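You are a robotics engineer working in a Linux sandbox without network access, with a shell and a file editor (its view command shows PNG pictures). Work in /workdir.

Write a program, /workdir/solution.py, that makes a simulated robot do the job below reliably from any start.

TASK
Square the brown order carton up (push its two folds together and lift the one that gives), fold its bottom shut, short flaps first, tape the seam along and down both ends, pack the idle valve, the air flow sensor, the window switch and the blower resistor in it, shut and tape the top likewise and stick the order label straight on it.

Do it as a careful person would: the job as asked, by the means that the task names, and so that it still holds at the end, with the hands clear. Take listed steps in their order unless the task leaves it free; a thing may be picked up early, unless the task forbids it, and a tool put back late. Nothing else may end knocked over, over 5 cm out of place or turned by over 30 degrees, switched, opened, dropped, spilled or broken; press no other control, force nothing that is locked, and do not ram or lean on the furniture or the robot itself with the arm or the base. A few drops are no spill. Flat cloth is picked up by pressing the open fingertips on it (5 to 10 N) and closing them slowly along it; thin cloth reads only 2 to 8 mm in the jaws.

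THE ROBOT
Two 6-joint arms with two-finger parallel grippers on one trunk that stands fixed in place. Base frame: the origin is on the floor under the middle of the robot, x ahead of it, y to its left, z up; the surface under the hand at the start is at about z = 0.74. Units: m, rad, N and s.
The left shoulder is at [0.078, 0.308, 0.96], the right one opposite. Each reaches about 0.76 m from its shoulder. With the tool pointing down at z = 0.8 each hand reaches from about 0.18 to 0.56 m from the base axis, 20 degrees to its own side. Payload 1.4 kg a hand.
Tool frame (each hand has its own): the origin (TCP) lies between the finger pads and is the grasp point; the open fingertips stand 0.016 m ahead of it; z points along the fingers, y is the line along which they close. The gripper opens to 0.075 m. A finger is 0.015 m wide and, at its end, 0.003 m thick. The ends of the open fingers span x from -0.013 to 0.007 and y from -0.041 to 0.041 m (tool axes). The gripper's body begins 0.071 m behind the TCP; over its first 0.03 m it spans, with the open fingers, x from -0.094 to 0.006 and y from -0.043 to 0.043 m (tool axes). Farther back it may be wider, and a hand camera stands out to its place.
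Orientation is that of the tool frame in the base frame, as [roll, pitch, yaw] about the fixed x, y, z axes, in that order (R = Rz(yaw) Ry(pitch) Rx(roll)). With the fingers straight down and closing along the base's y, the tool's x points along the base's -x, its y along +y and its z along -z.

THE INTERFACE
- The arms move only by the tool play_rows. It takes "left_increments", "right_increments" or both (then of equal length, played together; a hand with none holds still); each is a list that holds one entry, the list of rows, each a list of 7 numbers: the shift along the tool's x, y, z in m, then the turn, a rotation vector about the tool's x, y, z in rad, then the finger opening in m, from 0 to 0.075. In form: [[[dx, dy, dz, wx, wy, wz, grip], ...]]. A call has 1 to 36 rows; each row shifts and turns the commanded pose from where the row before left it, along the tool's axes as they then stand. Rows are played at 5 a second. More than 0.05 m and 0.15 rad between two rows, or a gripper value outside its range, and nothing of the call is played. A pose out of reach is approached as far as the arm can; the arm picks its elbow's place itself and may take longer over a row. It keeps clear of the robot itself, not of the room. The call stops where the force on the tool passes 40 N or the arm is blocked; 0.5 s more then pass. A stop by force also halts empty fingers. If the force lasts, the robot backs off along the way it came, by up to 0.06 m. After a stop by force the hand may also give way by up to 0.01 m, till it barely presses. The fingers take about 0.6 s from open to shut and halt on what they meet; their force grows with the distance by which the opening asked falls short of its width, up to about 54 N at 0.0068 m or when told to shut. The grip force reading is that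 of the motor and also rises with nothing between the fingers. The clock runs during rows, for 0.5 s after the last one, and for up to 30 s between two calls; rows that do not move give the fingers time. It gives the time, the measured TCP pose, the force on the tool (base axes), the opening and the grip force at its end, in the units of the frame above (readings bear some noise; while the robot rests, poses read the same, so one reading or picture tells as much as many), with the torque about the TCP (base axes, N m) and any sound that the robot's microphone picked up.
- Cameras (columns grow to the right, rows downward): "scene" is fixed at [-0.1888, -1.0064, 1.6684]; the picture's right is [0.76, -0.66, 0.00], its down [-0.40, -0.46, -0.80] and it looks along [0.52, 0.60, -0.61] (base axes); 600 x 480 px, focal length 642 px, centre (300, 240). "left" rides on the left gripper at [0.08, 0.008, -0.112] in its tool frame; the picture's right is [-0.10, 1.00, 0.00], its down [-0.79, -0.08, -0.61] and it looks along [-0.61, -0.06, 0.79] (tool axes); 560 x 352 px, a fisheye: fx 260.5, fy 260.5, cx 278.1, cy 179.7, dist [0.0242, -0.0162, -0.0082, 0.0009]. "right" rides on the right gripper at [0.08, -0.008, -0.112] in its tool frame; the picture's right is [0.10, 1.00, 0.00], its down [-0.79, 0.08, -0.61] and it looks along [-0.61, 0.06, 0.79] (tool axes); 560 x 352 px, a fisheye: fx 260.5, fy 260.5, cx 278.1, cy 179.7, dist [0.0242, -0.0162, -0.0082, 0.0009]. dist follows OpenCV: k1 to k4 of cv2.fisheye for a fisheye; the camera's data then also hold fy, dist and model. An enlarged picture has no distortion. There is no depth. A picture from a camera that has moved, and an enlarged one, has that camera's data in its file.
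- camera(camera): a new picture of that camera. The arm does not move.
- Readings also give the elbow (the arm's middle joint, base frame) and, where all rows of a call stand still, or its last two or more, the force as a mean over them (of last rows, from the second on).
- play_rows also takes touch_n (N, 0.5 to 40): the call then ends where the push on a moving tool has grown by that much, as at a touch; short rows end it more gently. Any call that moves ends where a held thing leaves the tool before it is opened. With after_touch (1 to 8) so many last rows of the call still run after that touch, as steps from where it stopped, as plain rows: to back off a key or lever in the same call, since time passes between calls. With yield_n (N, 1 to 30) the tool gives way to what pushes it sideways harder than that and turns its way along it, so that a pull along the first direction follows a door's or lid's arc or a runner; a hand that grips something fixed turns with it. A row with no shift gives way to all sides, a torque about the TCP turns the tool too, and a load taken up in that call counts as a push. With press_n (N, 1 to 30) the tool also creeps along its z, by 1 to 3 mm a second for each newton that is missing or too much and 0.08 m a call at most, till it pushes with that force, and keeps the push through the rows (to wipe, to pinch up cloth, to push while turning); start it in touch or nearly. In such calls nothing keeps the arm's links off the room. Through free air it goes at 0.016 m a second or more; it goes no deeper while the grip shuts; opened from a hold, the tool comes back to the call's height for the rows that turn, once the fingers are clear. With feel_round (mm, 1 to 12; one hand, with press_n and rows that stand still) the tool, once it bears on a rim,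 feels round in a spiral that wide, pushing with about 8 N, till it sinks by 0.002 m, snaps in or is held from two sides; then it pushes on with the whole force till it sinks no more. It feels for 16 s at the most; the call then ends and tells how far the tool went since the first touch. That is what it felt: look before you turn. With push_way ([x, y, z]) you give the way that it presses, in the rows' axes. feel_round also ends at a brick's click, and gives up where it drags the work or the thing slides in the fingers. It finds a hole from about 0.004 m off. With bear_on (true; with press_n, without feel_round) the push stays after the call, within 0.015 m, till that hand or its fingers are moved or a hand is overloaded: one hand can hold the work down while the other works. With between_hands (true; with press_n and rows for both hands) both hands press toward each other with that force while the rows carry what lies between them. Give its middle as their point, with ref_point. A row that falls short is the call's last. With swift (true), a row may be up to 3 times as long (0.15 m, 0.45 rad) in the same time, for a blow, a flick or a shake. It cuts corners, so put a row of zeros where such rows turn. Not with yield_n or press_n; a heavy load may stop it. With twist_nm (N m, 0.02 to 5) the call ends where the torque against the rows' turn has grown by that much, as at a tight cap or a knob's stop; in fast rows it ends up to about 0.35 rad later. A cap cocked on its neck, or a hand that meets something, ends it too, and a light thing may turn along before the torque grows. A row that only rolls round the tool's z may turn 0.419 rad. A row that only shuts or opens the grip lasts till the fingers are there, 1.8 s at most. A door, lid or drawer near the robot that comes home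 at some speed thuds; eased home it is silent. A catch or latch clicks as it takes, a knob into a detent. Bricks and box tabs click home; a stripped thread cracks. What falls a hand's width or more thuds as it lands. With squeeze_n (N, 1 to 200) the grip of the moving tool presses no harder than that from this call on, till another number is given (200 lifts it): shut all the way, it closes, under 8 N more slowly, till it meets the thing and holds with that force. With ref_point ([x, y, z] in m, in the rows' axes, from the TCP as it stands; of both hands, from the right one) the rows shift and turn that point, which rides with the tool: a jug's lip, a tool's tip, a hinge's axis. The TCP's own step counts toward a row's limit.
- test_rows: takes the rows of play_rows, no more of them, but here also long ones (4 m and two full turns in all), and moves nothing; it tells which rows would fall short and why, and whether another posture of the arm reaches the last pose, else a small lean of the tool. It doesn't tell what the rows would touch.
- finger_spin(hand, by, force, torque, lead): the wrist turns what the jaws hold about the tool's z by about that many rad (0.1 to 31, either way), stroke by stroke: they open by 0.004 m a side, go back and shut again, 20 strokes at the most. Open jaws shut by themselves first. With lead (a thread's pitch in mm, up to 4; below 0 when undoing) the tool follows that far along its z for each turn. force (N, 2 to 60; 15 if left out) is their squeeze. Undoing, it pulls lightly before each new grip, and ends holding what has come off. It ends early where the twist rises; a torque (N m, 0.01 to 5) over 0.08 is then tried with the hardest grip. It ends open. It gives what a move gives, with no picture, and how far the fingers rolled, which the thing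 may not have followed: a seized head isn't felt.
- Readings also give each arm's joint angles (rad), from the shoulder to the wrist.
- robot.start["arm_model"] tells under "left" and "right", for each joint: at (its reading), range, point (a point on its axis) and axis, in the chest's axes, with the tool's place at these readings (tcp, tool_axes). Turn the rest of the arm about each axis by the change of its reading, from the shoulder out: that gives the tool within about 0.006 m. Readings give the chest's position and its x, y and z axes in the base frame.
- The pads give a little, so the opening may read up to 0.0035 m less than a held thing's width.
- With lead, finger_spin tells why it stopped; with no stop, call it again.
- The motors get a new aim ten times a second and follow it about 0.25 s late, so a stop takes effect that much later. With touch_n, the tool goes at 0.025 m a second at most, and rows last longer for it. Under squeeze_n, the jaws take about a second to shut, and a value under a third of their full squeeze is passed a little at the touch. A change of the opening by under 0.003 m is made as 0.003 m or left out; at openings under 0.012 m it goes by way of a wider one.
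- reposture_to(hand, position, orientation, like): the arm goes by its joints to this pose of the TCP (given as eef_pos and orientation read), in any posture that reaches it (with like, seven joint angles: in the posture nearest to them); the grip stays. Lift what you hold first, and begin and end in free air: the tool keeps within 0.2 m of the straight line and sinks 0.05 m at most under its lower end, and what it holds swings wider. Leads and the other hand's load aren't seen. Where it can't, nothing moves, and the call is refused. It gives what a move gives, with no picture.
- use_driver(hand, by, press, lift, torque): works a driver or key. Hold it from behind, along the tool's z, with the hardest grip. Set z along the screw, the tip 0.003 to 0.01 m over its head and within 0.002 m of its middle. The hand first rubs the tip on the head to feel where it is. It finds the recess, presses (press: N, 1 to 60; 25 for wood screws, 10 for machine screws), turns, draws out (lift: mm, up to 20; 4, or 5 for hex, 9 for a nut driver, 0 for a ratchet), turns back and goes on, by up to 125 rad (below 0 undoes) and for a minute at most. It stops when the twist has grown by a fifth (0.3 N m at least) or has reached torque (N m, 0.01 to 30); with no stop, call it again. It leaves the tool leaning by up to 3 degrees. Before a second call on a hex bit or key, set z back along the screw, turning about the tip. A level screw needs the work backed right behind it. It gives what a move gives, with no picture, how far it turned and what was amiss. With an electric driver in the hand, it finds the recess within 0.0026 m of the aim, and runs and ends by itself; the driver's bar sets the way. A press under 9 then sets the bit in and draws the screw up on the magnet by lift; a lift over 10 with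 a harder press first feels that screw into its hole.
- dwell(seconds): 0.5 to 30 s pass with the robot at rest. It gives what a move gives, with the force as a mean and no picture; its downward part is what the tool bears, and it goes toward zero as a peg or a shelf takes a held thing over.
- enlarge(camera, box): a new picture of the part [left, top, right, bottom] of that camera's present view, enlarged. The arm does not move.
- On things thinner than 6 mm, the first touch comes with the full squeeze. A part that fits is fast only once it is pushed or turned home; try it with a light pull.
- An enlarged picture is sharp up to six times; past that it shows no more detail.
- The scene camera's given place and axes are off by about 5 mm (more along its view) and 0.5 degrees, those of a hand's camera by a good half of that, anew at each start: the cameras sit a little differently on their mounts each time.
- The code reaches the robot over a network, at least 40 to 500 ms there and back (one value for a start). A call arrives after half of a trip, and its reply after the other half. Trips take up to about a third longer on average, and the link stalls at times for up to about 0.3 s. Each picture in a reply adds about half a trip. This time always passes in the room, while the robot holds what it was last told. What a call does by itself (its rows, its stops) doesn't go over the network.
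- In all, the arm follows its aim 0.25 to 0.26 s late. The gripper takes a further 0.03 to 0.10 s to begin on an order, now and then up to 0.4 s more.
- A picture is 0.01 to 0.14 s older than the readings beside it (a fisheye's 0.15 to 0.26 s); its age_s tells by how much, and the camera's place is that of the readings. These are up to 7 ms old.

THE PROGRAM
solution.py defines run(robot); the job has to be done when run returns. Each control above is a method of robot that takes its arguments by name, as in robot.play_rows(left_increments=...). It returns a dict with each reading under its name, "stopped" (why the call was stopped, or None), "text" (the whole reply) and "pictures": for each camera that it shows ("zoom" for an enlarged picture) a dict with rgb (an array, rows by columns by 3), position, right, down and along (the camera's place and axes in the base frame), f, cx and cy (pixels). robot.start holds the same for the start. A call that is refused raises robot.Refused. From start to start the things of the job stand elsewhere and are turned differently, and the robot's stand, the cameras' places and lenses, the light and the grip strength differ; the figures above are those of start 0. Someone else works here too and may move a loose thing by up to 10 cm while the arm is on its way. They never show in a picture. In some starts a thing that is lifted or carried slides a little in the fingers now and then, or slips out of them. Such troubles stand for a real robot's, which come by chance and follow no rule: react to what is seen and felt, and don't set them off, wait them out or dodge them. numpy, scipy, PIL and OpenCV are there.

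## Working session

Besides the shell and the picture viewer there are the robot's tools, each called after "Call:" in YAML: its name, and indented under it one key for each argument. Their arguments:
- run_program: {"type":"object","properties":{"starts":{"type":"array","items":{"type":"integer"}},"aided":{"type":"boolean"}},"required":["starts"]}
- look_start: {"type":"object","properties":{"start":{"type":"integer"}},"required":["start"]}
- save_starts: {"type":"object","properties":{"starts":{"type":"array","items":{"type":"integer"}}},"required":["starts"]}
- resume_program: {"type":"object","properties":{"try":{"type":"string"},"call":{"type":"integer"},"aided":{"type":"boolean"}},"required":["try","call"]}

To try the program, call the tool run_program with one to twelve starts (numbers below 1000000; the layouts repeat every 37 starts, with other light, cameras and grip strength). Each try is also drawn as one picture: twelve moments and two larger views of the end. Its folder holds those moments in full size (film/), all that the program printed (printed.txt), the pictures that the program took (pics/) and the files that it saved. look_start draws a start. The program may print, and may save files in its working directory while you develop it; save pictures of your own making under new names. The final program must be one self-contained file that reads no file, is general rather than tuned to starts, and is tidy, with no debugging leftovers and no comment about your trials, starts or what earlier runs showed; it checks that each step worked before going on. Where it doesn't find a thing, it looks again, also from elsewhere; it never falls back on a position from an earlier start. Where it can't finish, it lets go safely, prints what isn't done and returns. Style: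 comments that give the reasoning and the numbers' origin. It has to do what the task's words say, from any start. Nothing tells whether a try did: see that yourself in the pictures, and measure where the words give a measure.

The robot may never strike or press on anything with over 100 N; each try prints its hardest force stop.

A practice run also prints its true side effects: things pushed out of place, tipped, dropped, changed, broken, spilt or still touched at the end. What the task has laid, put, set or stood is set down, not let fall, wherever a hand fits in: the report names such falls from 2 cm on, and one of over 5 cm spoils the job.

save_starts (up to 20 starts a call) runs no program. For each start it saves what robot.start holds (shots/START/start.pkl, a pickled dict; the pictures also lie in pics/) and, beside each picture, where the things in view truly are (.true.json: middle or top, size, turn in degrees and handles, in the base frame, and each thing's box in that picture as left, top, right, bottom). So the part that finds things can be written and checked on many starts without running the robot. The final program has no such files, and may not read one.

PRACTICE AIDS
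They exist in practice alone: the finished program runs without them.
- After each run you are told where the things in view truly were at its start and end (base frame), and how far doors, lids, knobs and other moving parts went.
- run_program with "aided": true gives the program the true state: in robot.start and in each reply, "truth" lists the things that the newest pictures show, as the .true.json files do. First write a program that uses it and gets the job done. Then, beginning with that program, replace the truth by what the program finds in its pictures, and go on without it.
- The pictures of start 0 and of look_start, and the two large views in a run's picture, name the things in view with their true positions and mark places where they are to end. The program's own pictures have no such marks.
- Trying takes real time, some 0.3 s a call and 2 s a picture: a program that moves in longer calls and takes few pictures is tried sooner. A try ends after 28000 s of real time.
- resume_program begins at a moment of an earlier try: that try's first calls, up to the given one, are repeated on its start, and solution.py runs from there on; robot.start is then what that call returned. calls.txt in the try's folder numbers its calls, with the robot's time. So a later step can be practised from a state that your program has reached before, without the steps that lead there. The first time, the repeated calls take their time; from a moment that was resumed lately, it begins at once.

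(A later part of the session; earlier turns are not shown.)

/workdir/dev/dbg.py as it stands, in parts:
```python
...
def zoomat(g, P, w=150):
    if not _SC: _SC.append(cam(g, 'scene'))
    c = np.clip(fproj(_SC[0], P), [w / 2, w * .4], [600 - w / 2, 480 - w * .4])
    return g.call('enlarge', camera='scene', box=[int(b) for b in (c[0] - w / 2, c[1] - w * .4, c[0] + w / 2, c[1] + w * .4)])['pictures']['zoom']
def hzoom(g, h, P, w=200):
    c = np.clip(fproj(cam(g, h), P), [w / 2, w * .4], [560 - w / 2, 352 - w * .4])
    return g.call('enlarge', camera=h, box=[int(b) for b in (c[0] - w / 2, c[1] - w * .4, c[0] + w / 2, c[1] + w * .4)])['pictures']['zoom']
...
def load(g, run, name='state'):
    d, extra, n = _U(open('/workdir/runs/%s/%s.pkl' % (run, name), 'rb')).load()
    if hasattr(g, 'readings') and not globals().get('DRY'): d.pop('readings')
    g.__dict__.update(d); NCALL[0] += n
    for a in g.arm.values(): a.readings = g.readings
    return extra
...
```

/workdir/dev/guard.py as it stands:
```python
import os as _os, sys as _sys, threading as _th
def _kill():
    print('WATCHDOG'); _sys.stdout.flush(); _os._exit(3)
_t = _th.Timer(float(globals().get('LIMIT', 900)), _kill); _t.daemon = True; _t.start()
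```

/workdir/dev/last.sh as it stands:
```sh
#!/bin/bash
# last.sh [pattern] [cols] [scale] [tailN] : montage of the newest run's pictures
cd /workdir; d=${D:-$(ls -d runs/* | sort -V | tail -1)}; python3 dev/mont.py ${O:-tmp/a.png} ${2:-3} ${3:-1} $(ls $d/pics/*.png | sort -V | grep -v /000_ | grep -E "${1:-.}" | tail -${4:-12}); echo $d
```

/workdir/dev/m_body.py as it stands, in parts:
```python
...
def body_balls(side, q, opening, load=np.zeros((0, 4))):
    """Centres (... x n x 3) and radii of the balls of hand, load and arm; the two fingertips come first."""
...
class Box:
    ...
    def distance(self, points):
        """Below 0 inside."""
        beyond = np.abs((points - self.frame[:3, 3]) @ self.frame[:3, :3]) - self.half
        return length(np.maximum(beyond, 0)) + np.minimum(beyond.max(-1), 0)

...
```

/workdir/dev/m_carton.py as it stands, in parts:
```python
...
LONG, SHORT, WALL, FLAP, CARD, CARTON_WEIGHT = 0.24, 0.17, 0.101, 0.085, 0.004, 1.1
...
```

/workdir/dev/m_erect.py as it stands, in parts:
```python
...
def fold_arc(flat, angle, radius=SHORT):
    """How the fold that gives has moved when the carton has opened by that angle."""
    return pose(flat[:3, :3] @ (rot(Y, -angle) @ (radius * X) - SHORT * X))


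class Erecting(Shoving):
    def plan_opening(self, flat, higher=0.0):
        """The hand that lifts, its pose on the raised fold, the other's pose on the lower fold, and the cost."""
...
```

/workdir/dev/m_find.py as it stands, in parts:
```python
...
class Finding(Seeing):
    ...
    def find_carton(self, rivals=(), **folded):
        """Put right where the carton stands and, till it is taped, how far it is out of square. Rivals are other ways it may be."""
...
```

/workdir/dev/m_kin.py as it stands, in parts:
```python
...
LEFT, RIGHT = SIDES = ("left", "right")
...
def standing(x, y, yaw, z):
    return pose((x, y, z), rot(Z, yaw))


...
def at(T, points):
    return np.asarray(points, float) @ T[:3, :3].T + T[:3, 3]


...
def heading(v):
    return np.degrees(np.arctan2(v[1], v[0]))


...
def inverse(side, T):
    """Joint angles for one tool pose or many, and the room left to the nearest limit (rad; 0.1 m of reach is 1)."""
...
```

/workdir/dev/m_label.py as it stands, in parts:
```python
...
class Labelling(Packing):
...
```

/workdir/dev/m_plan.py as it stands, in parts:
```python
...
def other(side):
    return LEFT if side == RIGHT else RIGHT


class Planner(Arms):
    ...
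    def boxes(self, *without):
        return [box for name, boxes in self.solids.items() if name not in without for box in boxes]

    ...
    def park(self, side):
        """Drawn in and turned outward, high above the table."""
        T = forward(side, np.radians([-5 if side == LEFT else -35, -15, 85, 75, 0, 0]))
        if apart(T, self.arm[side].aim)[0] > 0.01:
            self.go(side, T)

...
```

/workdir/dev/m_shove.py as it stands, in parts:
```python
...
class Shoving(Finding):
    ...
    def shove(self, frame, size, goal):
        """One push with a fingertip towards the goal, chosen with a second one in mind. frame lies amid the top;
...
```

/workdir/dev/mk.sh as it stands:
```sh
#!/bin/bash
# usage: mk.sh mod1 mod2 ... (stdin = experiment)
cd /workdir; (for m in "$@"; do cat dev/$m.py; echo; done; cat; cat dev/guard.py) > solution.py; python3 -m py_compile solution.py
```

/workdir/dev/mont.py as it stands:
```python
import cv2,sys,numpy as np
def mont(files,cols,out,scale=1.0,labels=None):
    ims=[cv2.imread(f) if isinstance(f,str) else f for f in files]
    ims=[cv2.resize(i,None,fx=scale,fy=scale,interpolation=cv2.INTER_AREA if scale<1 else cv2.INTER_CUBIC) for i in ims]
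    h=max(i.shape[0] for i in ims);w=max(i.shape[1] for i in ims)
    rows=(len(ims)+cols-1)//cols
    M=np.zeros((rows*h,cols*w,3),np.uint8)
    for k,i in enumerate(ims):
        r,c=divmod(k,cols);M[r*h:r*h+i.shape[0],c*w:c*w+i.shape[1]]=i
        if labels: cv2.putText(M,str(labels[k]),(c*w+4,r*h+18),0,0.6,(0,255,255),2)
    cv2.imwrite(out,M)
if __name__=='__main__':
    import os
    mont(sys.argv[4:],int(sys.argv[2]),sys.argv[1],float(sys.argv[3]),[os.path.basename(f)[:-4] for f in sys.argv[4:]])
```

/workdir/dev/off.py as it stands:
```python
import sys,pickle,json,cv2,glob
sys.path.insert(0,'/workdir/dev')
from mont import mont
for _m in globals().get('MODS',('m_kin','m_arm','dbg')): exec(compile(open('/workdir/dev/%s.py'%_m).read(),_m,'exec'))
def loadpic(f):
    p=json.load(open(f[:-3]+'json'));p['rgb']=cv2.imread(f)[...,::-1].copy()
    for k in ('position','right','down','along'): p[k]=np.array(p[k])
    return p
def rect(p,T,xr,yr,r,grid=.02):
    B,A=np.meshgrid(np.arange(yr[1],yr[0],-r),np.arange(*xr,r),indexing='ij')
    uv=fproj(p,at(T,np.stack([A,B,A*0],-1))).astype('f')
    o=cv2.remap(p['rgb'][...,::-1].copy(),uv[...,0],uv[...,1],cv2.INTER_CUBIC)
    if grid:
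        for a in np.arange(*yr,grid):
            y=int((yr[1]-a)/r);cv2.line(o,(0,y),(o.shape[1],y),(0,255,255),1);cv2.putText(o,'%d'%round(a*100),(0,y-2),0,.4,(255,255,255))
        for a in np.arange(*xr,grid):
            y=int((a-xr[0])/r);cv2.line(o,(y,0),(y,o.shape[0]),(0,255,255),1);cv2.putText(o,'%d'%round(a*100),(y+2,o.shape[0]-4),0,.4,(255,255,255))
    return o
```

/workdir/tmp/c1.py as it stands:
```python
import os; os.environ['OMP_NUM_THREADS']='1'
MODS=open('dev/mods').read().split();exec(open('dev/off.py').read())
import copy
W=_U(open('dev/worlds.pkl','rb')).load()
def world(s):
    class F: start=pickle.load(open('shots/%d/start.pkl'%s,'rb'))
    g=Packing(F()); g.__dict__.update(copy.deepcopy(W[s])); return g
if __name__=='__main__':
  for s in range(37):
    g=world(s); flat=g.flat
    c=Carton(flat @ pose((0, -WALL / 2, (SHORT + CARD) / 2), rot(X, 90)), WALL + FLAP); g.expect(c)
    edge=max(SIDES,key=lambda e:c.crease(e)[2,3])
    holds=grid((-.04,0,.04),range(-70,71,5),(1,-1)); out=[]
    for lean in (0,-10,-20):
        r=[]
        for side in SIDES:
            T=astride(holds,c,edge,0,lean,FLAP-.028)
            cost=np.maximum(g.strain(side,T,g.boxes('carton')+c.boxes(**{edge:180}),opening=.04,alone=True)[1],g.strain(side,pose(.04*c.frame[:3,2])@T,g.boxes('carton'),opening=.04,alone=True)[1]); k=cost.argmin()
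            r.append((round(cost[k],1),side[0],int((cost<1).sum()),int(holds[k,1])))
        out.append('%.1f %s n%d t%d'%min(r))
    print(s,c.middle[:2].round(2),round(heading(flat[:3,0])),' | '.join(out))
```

```bash
cd /workdir && cat > tmp/f1.py <<'E'
exec(open('tmp/c1.py').read().split("if __name__")[0])
import time
for s in range(37):
    g=world(s); f=g.flat; t=time.time()
    l,lift,stop,c=g.plan_opening(f); t=time.time()-t
    b=g.boxes('carton')
    def w(side,T):
        q,room=inverse(side,T); cc,r=body_balls(side,q,0); D={n:min((x.distance(cc)-r).min() for x in bs) for n,bs in g.solids.items() if n!='carton'}; n=min(D,key=D.get)
        return 'r%.2f %s %d'%(room,n[:4],1000*D[n])
    print(s,'mid',at(f,SHORT/2*X)[:2].round(2),'%d'%heading(f[:3,0]),'stop',stop[:2,3].round(2),'c %.1f'%c,'|',w(other(l),stop),'|',w(l,lift),'|',w(l,fold_arc(f,136)@lift),'t%.1f'%t)
E
python3 tmp/f1.py
```

```text
0 mid [ 0.54 -0.33] -94 stop [ 0.55 -0.12] c 3.9 | r0.68 part 2 | r0.69 gun -6 | r1.03 trun 61 t0.1
1 mid [ 0.46 -0.3 ] -91 stop [ 0.46 -0.08] c 1.4 | r0.85 part 23 | r0.74 gun 15 | r0.75 trun 61 t0.1
2 mid [ 0.36 -0.32] -84 stop [ 0.35 -0.1 ] c 24.1 | r0.96 part 21 | r0.70 gun -23 | r0.90 trun 61 t0.1
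3 mid [ 0.39 -0.45] -108 stop [ 0.46 -0.24] c 0.3 | r0.16 part 20 | r0.71 gun 21 | r0.75 trun 61 t0.1
4 mid [ 0.44 -0.44] -101 stop [ 0.49 -0.23] c 1.4 | r0.15 part 13 | r0.26 gun 16 | r0.91 trun 61 t0.1
5 mid [ 0.4  -0.36] -115 stop [ 0.49 -0.16] c 0.5 | r0.21 part 14 | r0.62 trun 61 | r0.97 trun 61 t0.1
6 mid [ 0.42 -0.36] -102 stop [ 0.47 -0.15] c 0.8 | r0.40 feed 20 | r0.72 gun 23 | r0.75 trun 61 t0.1
7 mid [ 0.53 -0.36] -93 stop [ 0.54 -0.15] c 0.6 | r0.15 part 17 | r0.30 gun 47 | r0.99 trun 61 t0.1
8 mid [ 0.48 -0.33] -90 stop [ 0.49 -0.11] c 0.4 | r0.14 feed 30 | r0.67 gun 19 | r0.89 trun 61 t0.1
9 mid [ 0.49 -0.14] -118 stop [0.6  0.05] c 3.1 | r0.28 part 1 | r0.86 gun 40 | r1.04 trun 61 t0.1
10 mid [ 0.53 -0.28] -53 stop [ 0.4  -0.11] c 160.9 | r0.38 part 20 | r-0.63 gun 29 | r-0.26 trun 61 t0.1
11 mid [ 0.41 -0.2 ] -112 stop [ 0.5 -0. ] c 0.2 | r0.69 feed 24 | r0.99 trun 26 | r1.05 trun 61 t0.1
12 mid [ 0.47 -0.06] -78 stop [0.43 0.15] c 1.5 | r0.65 part 21 | r0.91 gun 14 | r1.12 trun 61 t0.1
13 mid [ 0.51 -0.24] -109 stop [ 0.58 -0.04] c 0.6 | r0.25 part 19 | r0.82 gun 36 | r0.92 trun 61 t0.1
14 mid [ 0.32 -0.36] -96 stop [ 0.35 -0.14] c 0.4 | r1.18 part 26 | r0.66 gun 17 | r0.65 trun 61 t0.1
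15 mid [ 0.53 -0.17] -63 stop [0.44 0.02] c 2.3 | r1.09 part 9 | r0.27 trun 61 | r1.06 trun 61 t0.1
16 mid [ 0.41 -0.42] -77 stop [ 0.36 -0.21] c 13.1 | r0.67 part 26 | r0.11 gun -8 | r0.70 trun 61 t0.1
17 mid [ 0.39 -0.17] -73 stop [0.33 0.04] c 2.6 | r0.88 part 6 | r0.71 gun 17 | r0.66 trun 61 t0.1
18 mid [ 0.47 -0.35] -95 stop [ 0.49 -0.14] c 1.3 | r0.20 part 30 | r0.55 gun 12 | r0.64 trun 61 t0.1
19 mid [ 0.53 -0.19] -86 stop [0.52 0.03] c 0.2 | r1.19 part 29 | r0.78 gun 20 | r1.16 trun 61 t0.1
20 mid [ 0.52 -0.33] -86 stop [ 0.5  -0.11] c 27.9 | r0.24 part 38 | r0.25 gun -34 | r1.10 trun 61 t0.1
21 mid [ 0.36 -0.32] -81 stop [ 0.33 -0.1 ] c 2.6 | r0.90 trun 15 | r0.70 gun 13 | r0.62 trun 54 t0.1
22 mid [ 0.41 -0.21] -77 stop [0.37 0.  ] c 7.0 | r0.99 part 37 | r0.64 gun -3 | r0.42 trun 49 t0.1
23 mid [ 0.51 -0.12] 3 stop [ 0.3  -0.13] c 543.1 | r1.13 trun 24 | r-2.22 trun 61 | r0.10 trun 61 t0.0
24 mid [ 0.52 -0.32] -87 stop [ 0.52 -0.1 ] c 4.5 | r0.16 part 28 | r0.70 gun 2 | r0.93 trun 61 t0.1
25 mid [ 0.5  -0.34] -123 stop [ 0.61 -0.15] c 109.0 | r-0.13 part -18 | r0.89 gun 42 | r1.02 trun 61 t0.1
26 mid [ 0.44 -0.13] -85 stop [0.43 0.09] c 6.0 | r1.17 part -12 | r0.77 gun 16 | r0.80 trun 61 t0.1
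27 mid [ 0.41 -0.06] -73 stop [0.36 0.14] c 1.2 | r0.67 trun 44 | r0.67 gun 12 | r0.66 trun 59 t0.1
28 mid [ 0.46 -0.31] -92 stop [ 0.47 -0.1 ] c 0.1 | r0.50 part 25 | r0.40 gun 43 | r0.95 trun 61 t0.1
29 mid [ 0.52 -0.26] -75 stop [ 0.46 -0.05] c 7.0 | r1.19 part 15 | r0.64 gun -3 | r0.85 trun 61 t0.1
30 mid [ 0.47 -0.11] -73 stop [0.41 0.1 ] c 0.3 | r1.05 part 20 | r0.75 gun 20 | r1.08 trun 61 t0.1
31 mid [ 0.4  -0.32] -110 stop [ 0.48 -0.12] c 0.4 | r0.48 feed 22 | r0.60 trun 61 | r0.97 trun 61 t0.1
32 mid [ 0.28 -0.37] -114 stop [ 0.37 -0.17] c 0.1 | r0.52 part 26 | r0.51 gun 29 | r0.71 trun 61 t0.1
33 mid [ 0.39 -0.33] -110 stop [ 0.46 -0.13] c 0.2 | r0.55 feed 23 | r0.58 gun 30 | r0.97 trun 61 t0.1
34 mid [ 0.53 -0.26] -97 stop [ 0.55 -0.05] c 0.9 | r0.39 part 15 | r0.36 gun 34 | r0.93 trun 61 t0.1
35 mid [ 0.45 -0.3 ] -78 stop [ 0.41 -0.09] c 2.5 | r0.96 part 28 | r0.59 gun 10 | r0.56 trun 61 t0.1
36 mid [ 0.38 -0.31] -58 stop [ 0.27 -0.13] c 12.5 | r0.56 part 17 | r0.13 gun -10 | r0.84 trun 61 t0.1
```

```bash
cd /workdir && for r in 064 065 066; do echo $r; grep -E "heard|roller" runs/${r}_start1/printed.txt | cut -c1-75; done; grep -l snap runs/*/printed.txt | tr '\n' ' '; D=runs/073_start1 dev/last.sh zoom 4 0.5 11
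```

```text
064
  [156] gap 0.0218 roller [ 456. -278. -122.] F [ 0.  2. -6.] gun-true [ 5.
065
  [156] gap 0.0218 roller [ 454. -280. -125.] F [-0.  1. -8.] gun-true [5. 
  [176] gap 0.0218 roller [ 420. -241. -122.] F [ 0. -1. -6.] gun-true [ 8.
   >> [188] heard: rip
  [189] gap 0.0218 roller [134.   1. -44.] F [13.  2. -1.] gun-true [ 2. 14
   >> [191] heard: rip
  [192] gap 0.0218 roller [133.  -1. -11.] F [ 6. -1. -7.] gun-true [ 1. 15
   >> [197] heard: rip
  [198] gap 0.0218 roller [110.  -4.  13.] F [4. 2. 4.] gun-true [ 4. 10. -
   >> [200] heard: rip, rip
  [201] gap 0.0218 roller [43. -6. 13.] F [4. 2. 5.] gun-true [ 2.  9. -8.]
  [209] gap 0.0218 roller [42. -6. 13.] F [3. 2. 4.] gun-true [ 2.  8. -8.]
   >> [211] heard: rip, rip, rip, rip, rip, rip
   >> [212] heard: rip
  [213] gap 0.0218 roller [-111.   -6.   14.] F [1. 1. 6.] gun-true [-0.  5
   >> [218] heard: rip
  [219] gap 0.0218 roller [-128.   -2.   -4.] F [-7.  3. -2.] gun-true [ 1.
   >> [221] heard: rip
  [222] gap 0.0218 roller [-128.   -2.  -44.] F [-6. -0.  0.] gun-true [ 0.
066
  [225] gap 0.0218 roller [-128.   -2.  -52.] F [-5. -1.  1.] gun-true [-1.
  [231] gap 0.0218 roller [-128.   -2.  -62.] F [-6. -0.  1.] gun-true [-1.
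  [236] gap 0.0218 roller [-127.   -1.  -60.] F [-7. -1. -6.] gun-true [ 1.
   >> [240] heard: snap
  [241] gap 0.0218 roller [-126.    4.  -54.] F [-8. -0. -5.] gun-true [ 2.
  [246] gap 0.0218 roller [-130.   20.  -41.] F [-7. -1. -4.] gun-true [ 3.
  [252] gap 0.0218 roller [-195.    3.  -53.] F [ 2. -3. -8.] gun-true [-1.
runs/042_start12/printed.txt runs/047_start12/printed.txt runs/048_start12/printed.txt runs/066_start1/printed.txt runs/071_start1/printed.txt runs/073_start1/printed.txt runs/073_start1
```

View /workdir/tmp/a.png

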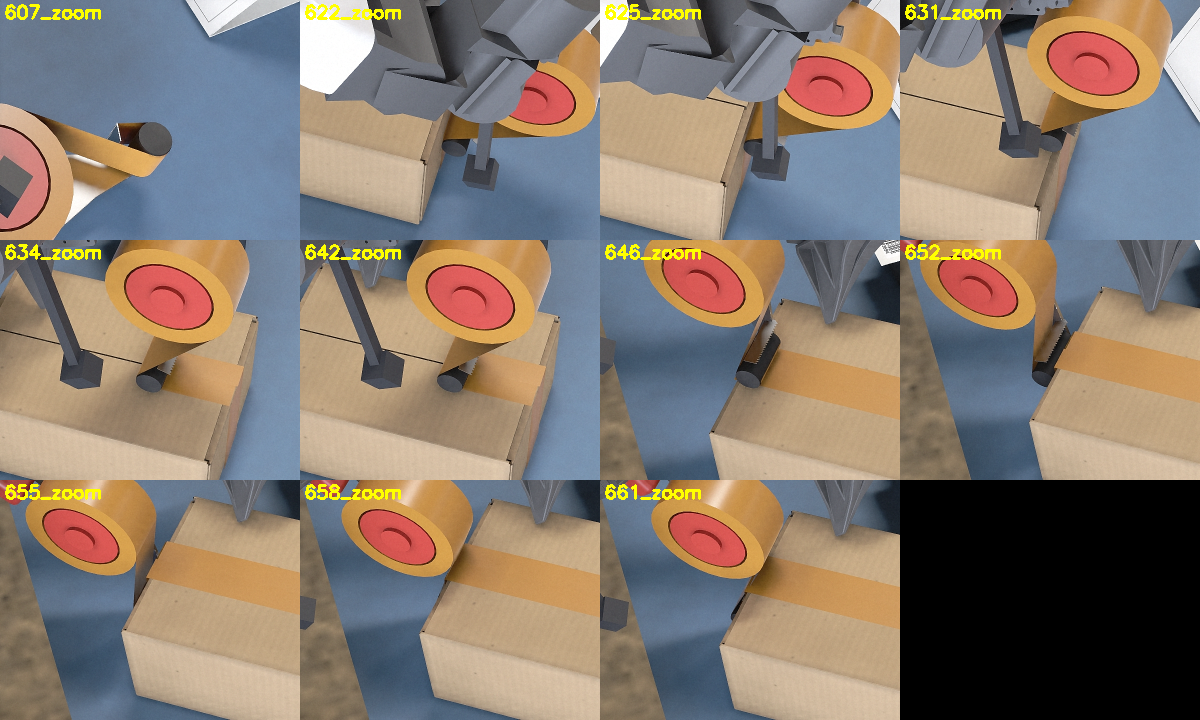

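```bash
cd /workdir && for r in 042_start12 047_start12 048_start12 071_start1; do echo $r; grep -E -B3 -A2 "snap" runs/${r}/printed.txt | cut -c1-120; done
cat > tmp/run.py <<'E'
def run(robot):
    g=Labelling(robot)
    load(g,RUN,'taped')
    g.park(LEFT); g.park(RIGHT)
    for k in range(7):
        f=g.carton.frame; goal=standing(.47,-.25,heading(f[:3,0])-60,f[2,3])
        g.carton.frame=g.shove(f,(LONG/2+CARD,SHORT/2+CARD,g.carton.height),goal); g.find_carton(); g.park(RIGHT); g.park(LEFT)
        zoomat(g,g.carton.middle,190); hzoom(g,LEFT,g.carton.middle,150)
        if k==1: break
RUN='073_start1'; LIMIT=1500
E
dev/mk.sh $(cat dev/mods) < tmp/run.py
```

```text
042_start12
   >> [259] heard: snap
   t=345.6 bbf=90 fbf=90 lbf=90 rbf=90 btf=0 ftf=2 ltf=1 rtf=-0 bw=92 lw=88 rw=88
      box [ 0.3889 -0.1392  0.8774] x [-1.   -0.04  0.  ] yaw -177.6 z [-0.  0. -1.] n 11 res 2.8
--
2 right t=364.8 aim [ 0.3289 -0.1417  0.9424] err mm [ 6.2 -5.9 -0.5] dq [-0.  -0.3  0.1 -1.  -1.3 -0. ] F [2.4 0.3 1.6]
3 right t=366.6 aim [ 0.3089 -0.1425  0.9424] err mm [ 5.1 -5.8 -0.7] dq [ 0.2 -0.8  0.4 -1.2 -1.6  0.3] F [1.7 0.  2. ]
4 right t=368.4 aim [ 0.2889 -0.1433  0.9424] err mm [ 3.9 -6.5 -2.9] dq [ 0.5 -0.8  0.4 -1.3 -2.   1. ] F [1.3 1.2 2.5]
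   >> [281] heard: snap, rip
5 right t=370.2 aim [ 0.269  -0.1442  0.9424] err mm [ 6.3 -7.2 -2.7] dq [ 0.4 -0.5  0.4 -1.9 -1.9  0.8] F [1.6 0.6 3.3]
 right t=370.2 aim [ 0.269  -0.1442  0.9424] err mm [ 6.3 -7.2 -2.7] dq [ 0.4 -0.5  0.4 -1.9 -1.9  0.8] F [1.6 0.6 3.3] 
047_start12
SAVED half after call 278 t=366
hold 0.5277666406557271 0.025136789902951505
   t=374.4 bbf=90 fbf=35 lbf=90 rbf=90 ftf=3 lw=89  box [ 0.458 -0.155  0.877] yaw -44.8 z [-0.  0. -1.]
   >> [286] heard: snap
 right t=380.9 aim [ 0.3764 -0.0744  0.9422] err mm [-4.8 -4.6 -4.4] dq [-0.2 -0.1 -0.5  2.6  0.9  0.5] F [ 0.4 -0.3  3.
   t=380.9 bbf=90 fbf=35 lbf=90 rbf=90 [0.457, -0.154, 0.922] -44.0
048_start12
   t=378.6 bbf=79 fbf=72 lbf=89 rbf=90 [0.476, -0.134, 0.924] -33.0
SAVED half after call 285 t=379
hold 0.397933515559443 0.030380524656385844
   >> [286] heard: rip, snap
   >> [287] stopped in row 16 (left hand): the held thing left the tool; the commanded pose is now the measured one
   t=390.3 bbf=-57 fbf=46 lbf=89 rbf=88 btf=-19 lw=88  box [ 0.337 -0.129  0.879] yaw -43.9 z [-0.03  0.01 -1.  ]
071_start1
  [535] gap 0.0218 roller [132.  -2. -56.] F [12.  4. -4.] gun-true [ 1. 15. -7.] rbf=90 ltf=130 rtf=82 lw=89  box [ 0.5
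  [538] gap 0.0218 roller [131.  -1. -19.] F [11.  3. -5.] gun-true [ 0. 15. -7.] rbf=90 ltf=130 rtf=82 lw=89  box [ 0.5
  [544] gap 0.0218 roller [111.  -4.   6.] F [2. 0. 5.] gun-true [ 3. 10. -9.] bbf=90 fbf=90 lbf=90 rbf=90 ltf=130 rtf=9
   >> [546] heard: snap
  [547] gap 0.0218 roller [ -4. -54. -50.] F [ 4.  4. -3.] gun-true [ 1.  8. -5.] bbf=90 fbf=90 lbf=90 rbf=90 ltf=130 rt
holding_pose left[   0.85 1030.74] [(38, -55, 15)]
```

Call:
resume_program:
  try: "073_start1"
  call: 617
  aided: true

```text
start 1: the program ran to its end; ended at 1309 s after 26 calls; force stops 0; side effects: none; picture: runs/076_start1/film.png
truly, at the start (base frame, m): brown order carton middle [0.459, -0.215, 0.743], turned -92.0 degrees; idle valve middle [0.513, 0.012, 0.759], turned -91.0 degrees; brown order carton inside top [0.414, -0.214, 0.829], turned -92.0 degrees; air flow sensor middle [0.324, -0.033, 0.754], turned 9.0 degrees; window switch middle [0.33, 0.112, 0.756], turned 68.0 degrees; blower resistor middle [0.428, 0.127, 0.756], turned 120.0 degrees; order label middle [0.618, 0.024, 0.816], turned -92.0 degrees; brown order carton left bottom flap middle [0.37, -0.177, 0.749], turned to 0.0 degrees (shut 90.0, open 0.0); brown order carton front bottom flap middle [0.365, -0.212, 0.743], turned to 0.0 degrees (shut 90.0, open 0.0); brown order carton left wall middle [0.46, -0.18, 0.749], turned to 2.0 degrees (shut 90.0, open 0.0); brown order carton back bottom flap middle [0.359, -0.382, 0.752], turned to 0.0 degrees (shut 90.0, open 0.0); brown order carton back wall middle [0.452, -0.385, 0.752], turned to 178.0 degrees (shut 90.0, open 0.0); brown order carton right bottom flap middle [0.361, -0.417, 0.746], turned to -0.0 degrees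 (shut 90.0, open 0.0); brown order carton left top flap middle [0.55, -0.184, 0.749], turned to 0.0 degrees (shut 90.0, open 0.0); brown order carton front top flap middle [0.553, -0.219, 0.743], turned to 0.0 degrees (shut 90.0, open 0.0); brown order carton right wall middle [0.451, -0.421, 0.746], turned to 2.0 degrees (shut 90.0, open 0.0)
truly, at the end (base frame, m): brown order carton middle [0.568, -0.244, 0.793], turned -105.0 degrees; order label middle [0.618, 0.024, 0.816], turned -92.0 degrees; brown order carton right top flap middle [0.464, -0.298, 0.84], turned to 90.0 degrees (shut 90.0, open 0.0); brown order carton right wall middle [0.453, -0.34, 0.793], turned to 90.6 degrees (shut 90.0, open 0.0); brown order carton back top flap middle [0.442, -0.21, 0.844], turned to 90.2 degrees (shut 90.0, open 0.0); brown order carton back wall middle [0.4, -0.199, 0.793], turned to 89.4 degrees (shut 90.0, open 0.0); brown order carton front top flap middle [0.526, -0.234, 0.844], turned to 90.2 degrees (shut 90.0, open 0.0); red tape gun middle [0.45, -0.637, 0.77], turned 19.0 degrees
truly, parts that move: brown order carton left bottom flap turns from 90 (shut) to 0 (open) degrees: 0 at the start, 0 to 0 on the way, 0 at the end; brown order carton front bottom flap turns from 90 (shut) to 0 (open) degrees: 0 at the start, 0 to 90 on the way, 90 at the end; brown order carton left wall turns from 90 (shut) to 0 (open) degrees: 2 at the start, 2 to 90.6 on the way, 90.6 at the end; brown order carton back bottom flap turns from 90 (shut) to 0 (open) degrees: 0 at the start, 0 to 0 on the way, 0 at the end; brown order carton back wall turns from 90 (shut) to 0 (open) degrees: 178 at the start, 89.4 to 178 on the way, 89.4 at the end; brown order carton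 right bottom flap turns from 90 (shut) to 0 (open) degrees: -0 at the start, -0 to -0 on the way, -0 at the end; brown order carton left top flap turns from 90 (shut) to 0 (open) degrees: 0 at the start, 0 to 90 on the way, 90 at the end; brown order carton front top flap turns from 90 (shut) to 0 (open) degrees: 0 at the start, 0 to 90.3 on the way, 90.2 at the end
shove right[   0.33 1225.71 1153.19] [(34, -37, -14)]
  seen [626] t=1276 match 0.987 [ 0.411 -0.219  0.788] yaw -72.0 shear 0.0 moved [ 9. 17.] | true btf=90 ftf=90 ltf=90 rtf=90 lw=91 [-5.  7. -5.] 1.0
shove right[   0.   1223.61 1131.79] [(29, -7, -63)]
  seen [639] t=1303 match 0.967 [ 0.485 -0.212  0.788] yaw -102.3 shear 0.0 moved [-15.   0.] | true btf=90 ftf=90 ltf=90 rtf=90 lw=91 [ 1. 10. -5.] 2.3
```

```bash
cd /workdir && dev/last.sh 'zoom' 2 0.9 4
```

```text
runs/076_start1
```

View /workdir/tmp/a.png

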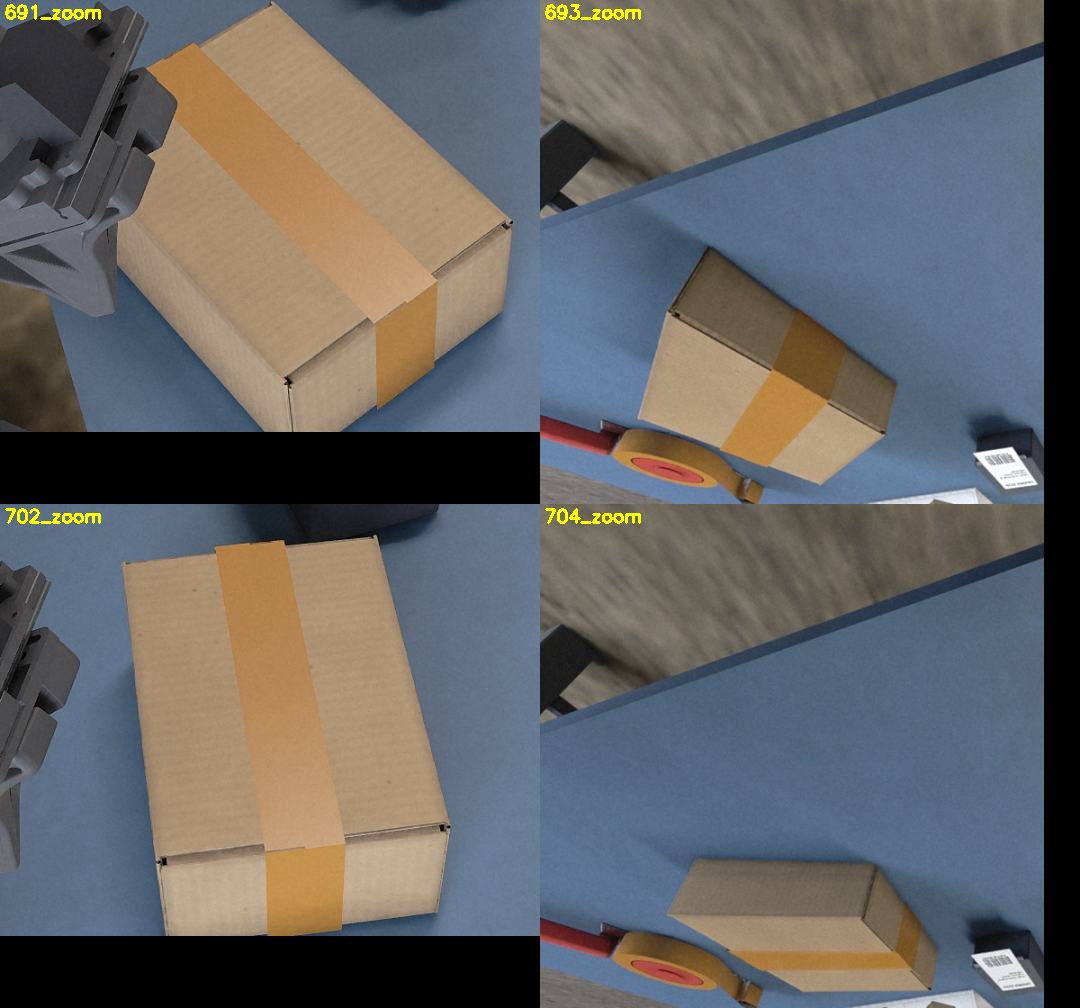

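```bash
cd /workdir && grep -h ">>" runs/0[5-7]*/printed.txt | grep -v heard | sed 's/\[[0-9]*\]//; s/[0-9.]\+/N/g' | cut -c1-190 | sort | uniq -c | sort -rn | head; grep -h "heard" runs/0[5-7]*/printed.txt | sed 's/.*heard://' | tr ',' '\n' | sort | uniq -c; grep -A14 "^open_carton" runs/063_start7/printed.txt | cut -c1-150 | head -18;  grep -A14 "^open_carton" runs/063_start1/printed.txt | cut -c1-150 | head -16; grep seen runs/063_start1/printed.txt runs/063_start30/printed.txt | cut -c17-230 | head -16
```

```text
     38    >>  stops so far: N, the hardest at N N
      8  | N: N (-N N, N N)   >>  stops so far: N, the hardest at N N
      1 (N, N, N) (N, N, N) [-N   N   N] [N    N   N] :   >>  stops so far: N, the hardest at N N
      1 (N, N, N) (N, N, N) [-N   -N    N ] [N  -N   N] : | N: N (-N N, N N) | N: N (-N -N, N N) | N: N (-N -N, N N)   >>  stops so far: N, the hardest at N N
      1 (N, N, N) (N, N, N) [-N    N   N] [N  -N    N] :   >>  stops so far: N, the hardest at N N
      1    >>  stopped in row N (left hand): the force on the tool passed its limit at N N (the readings are from after the stop); the commanded pose is now the measured one
     31  rip
      5  snap
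      1  thud
open_carton right[0.74] [(17, 48, -25)]
open_carton left[0.74] [(42, -2, -38)]
gap 0.01422785323833054 0.014
open_carton right[0.97] [(15, 44, -34)]
open_carton left[0.97] [(32, -13, -45)]
gap 0.019930271172567956 0.02
  box [ 0.452 -0.205  0.829] yaw -95.5 z [ 1.  -0.1 -0. ]
  seen [46] t=120 match 0.986 [ 0.459 -0.199  0.823] yaw -93.0 shear 4.0 moved [2. 6.] | true lw=94 [ 7.  6. -7.] 2.5
SAVED open after call 46 t=120
workplace right[0.65] [(60, 59, -26)]
carry_towards left[   0.52 1015.   1000.  ] [(80, 14, 76), (50, 2, -2)]
   l pinch 0.0030 err [ 0. -6. 10.] [ 0. -2. -3.]
   l over 0.0030 err [ 4. -0.  3.] [-7.  7. -5.]
  box [ 0.45  -0.168  0.877] yaw -42.8 z [-0. -0. -1.]
  seen [60] t=153 match 0.981 [ 0.447 -0.162  0.871] yaw -41.7 shear -5.9 moved [-13.  13.] | true lw=83 [-3.  6. -6.] 1.1
SAVED up after call 60 t=153
stroke_flap left[0.14  inf 0.35 0.56] [(80, -1, -20), (80, -1, -20), (75, -1, -20), (75, -1, -20), (75, -2, -20), (70, -2, -19), (60, 0, -10), (50, 0,
  box [ 0.433 -0.162  0.877] yaw -46.0 z [ 0. -0. -1.]
  seen [73] t=180 match 0.983 [ 0.425 -0.155  0.871] yaw -44.6 shear -0.3 moved [-22.   7.] | true lbf=66 lw=88 [-8.  7. -6.] 1.4
printed.txt:  seen [46] t=120 match 0.986 [ 0.459 -0.199  0.823] yaw -93.0 shear 4.0 moved [2. 6.] | true lw=94 [ 7.  6. -7.] 2.5
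printed.txt:  seen [60] t=153 match 0.981 [ 0.447 -0.162  0.871] yaw -41.7 shear -5.9 moved [-13.  13.] | true lw=83 [-3.  6. -6.] 1.1
printed.txt:  seen [73] t=180 match 0.983 [ 0.425 -0.155  0.871] yaw -44.6 shear -0.3 moved [-22.   7.] | true lbf=66 lw=88 [-8.  7. -6.] 1.4
printed.txt:  seen [83] t=209 match 0.947 [ 0.421 -0.147  0.871] yaw -46.8 shear -2.0 moved [-4.  9.] | true lbf=97 lw=88 [-1.  5. -6.] 2.4
printed.txt:  seen [97] t=235 match 0.923 [ 0.421 -0.148  0.871] yaw -47.4 shear -1.1 moved [-0. -1.] | true lbf=91 rbf=64 lw=88 [-7.  5. -6.] 1.2
printed.txt:  seen [107] t=260 match 0.957 [ 0.425 -0.151  0.871] yaw -43.4 shear 0.7 moved [ 4. -2.] | true lbf=91 rbf=89 lw=92 [-2.  7. -6.] 0.8
printed.txt:  seen [121] t=284 match 0.961 [ 0.465 -0.181  0.871] yaw -40.8 shear 0.8 moved [ 5. -6.] | true lbf=91 rbf=89 lw=90 [ 6.  1. -6.] 1.2
printed.txt:  seen [133] t=309 match 0.988 [ 0.466 -0.159  0.871] yaw -42.1 shear -1.0 moved [ 1. 23.] | true bbf=50 lbf=91 rbf=89 lw=88 [-6.  9. -6.] -0.3
printed.txt:  seen [144] t=334 match 0.944 [ 0.457 -0.167  0.871] yaw -42.1 shear -3.7 moved [-9. -8.] | true bbf=50 fbf=48 lbf=90 rbf=89 lw=88 [-8.  5. -6.] -0.7
/printed.txt:  seen [46] t=121 match 0.972 [ 0.444 -0.018  0.827] yaw -77.5 shear 0.7 moved [-1. 10.] | true lw=94 [ 11.   1. -11.] -2.3
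/printed.txt:  seen [62] t=157 match 0.982 [ 0.513 -0.06   0.876] yaw -40.9 shear -3.1 moved [-7. 15.] | true lw=85 [  7.   1. -10.] 0.8
/printed.txt:  seen [75] t=183 match 0.994 [ 0.492 -0.044  0.876] yaw -41.9 shear 0.0 moved [-22.  16.] | true lbf=64 lw=88 [  2.   4. -10.] 1.4
/printed.txt:  seen [82] t=205 match 0.959 [ 0.482 -0.03   0.876] yaw -38.6 shear -2.8 moved [-9. 15.] | true lbf=88 lw=88 [  7.   2. -10.] -0.1
/printed.txt:  seen [95] t=235 match 0.914 [ 0.483 -0.034  0.876] yaw -39.7 shear 0.2 moved [ 1. -4.] | true lbf=88 rbf=63 lw=88 [  1.  -2. -10.] -1.2
/printed.txt:  seen [103] t=255 match 0.976 [ 0.497 -0.031  0.876] yaw -34.3 shear 0.6 moved [14.  3.] | true lbf=87 rbf=86 lw=91 [ 10.   1. -10.] 2.1
/printed.txt:  seen [115] t=277 match 0.965 [ 0.517 -0.074  0.876] yaw -40.9 shear 1.1 moved [-3.  1.] | true lbf=87 rbf=85 lw=89 [  5.  -4. -10.] -1.6
```

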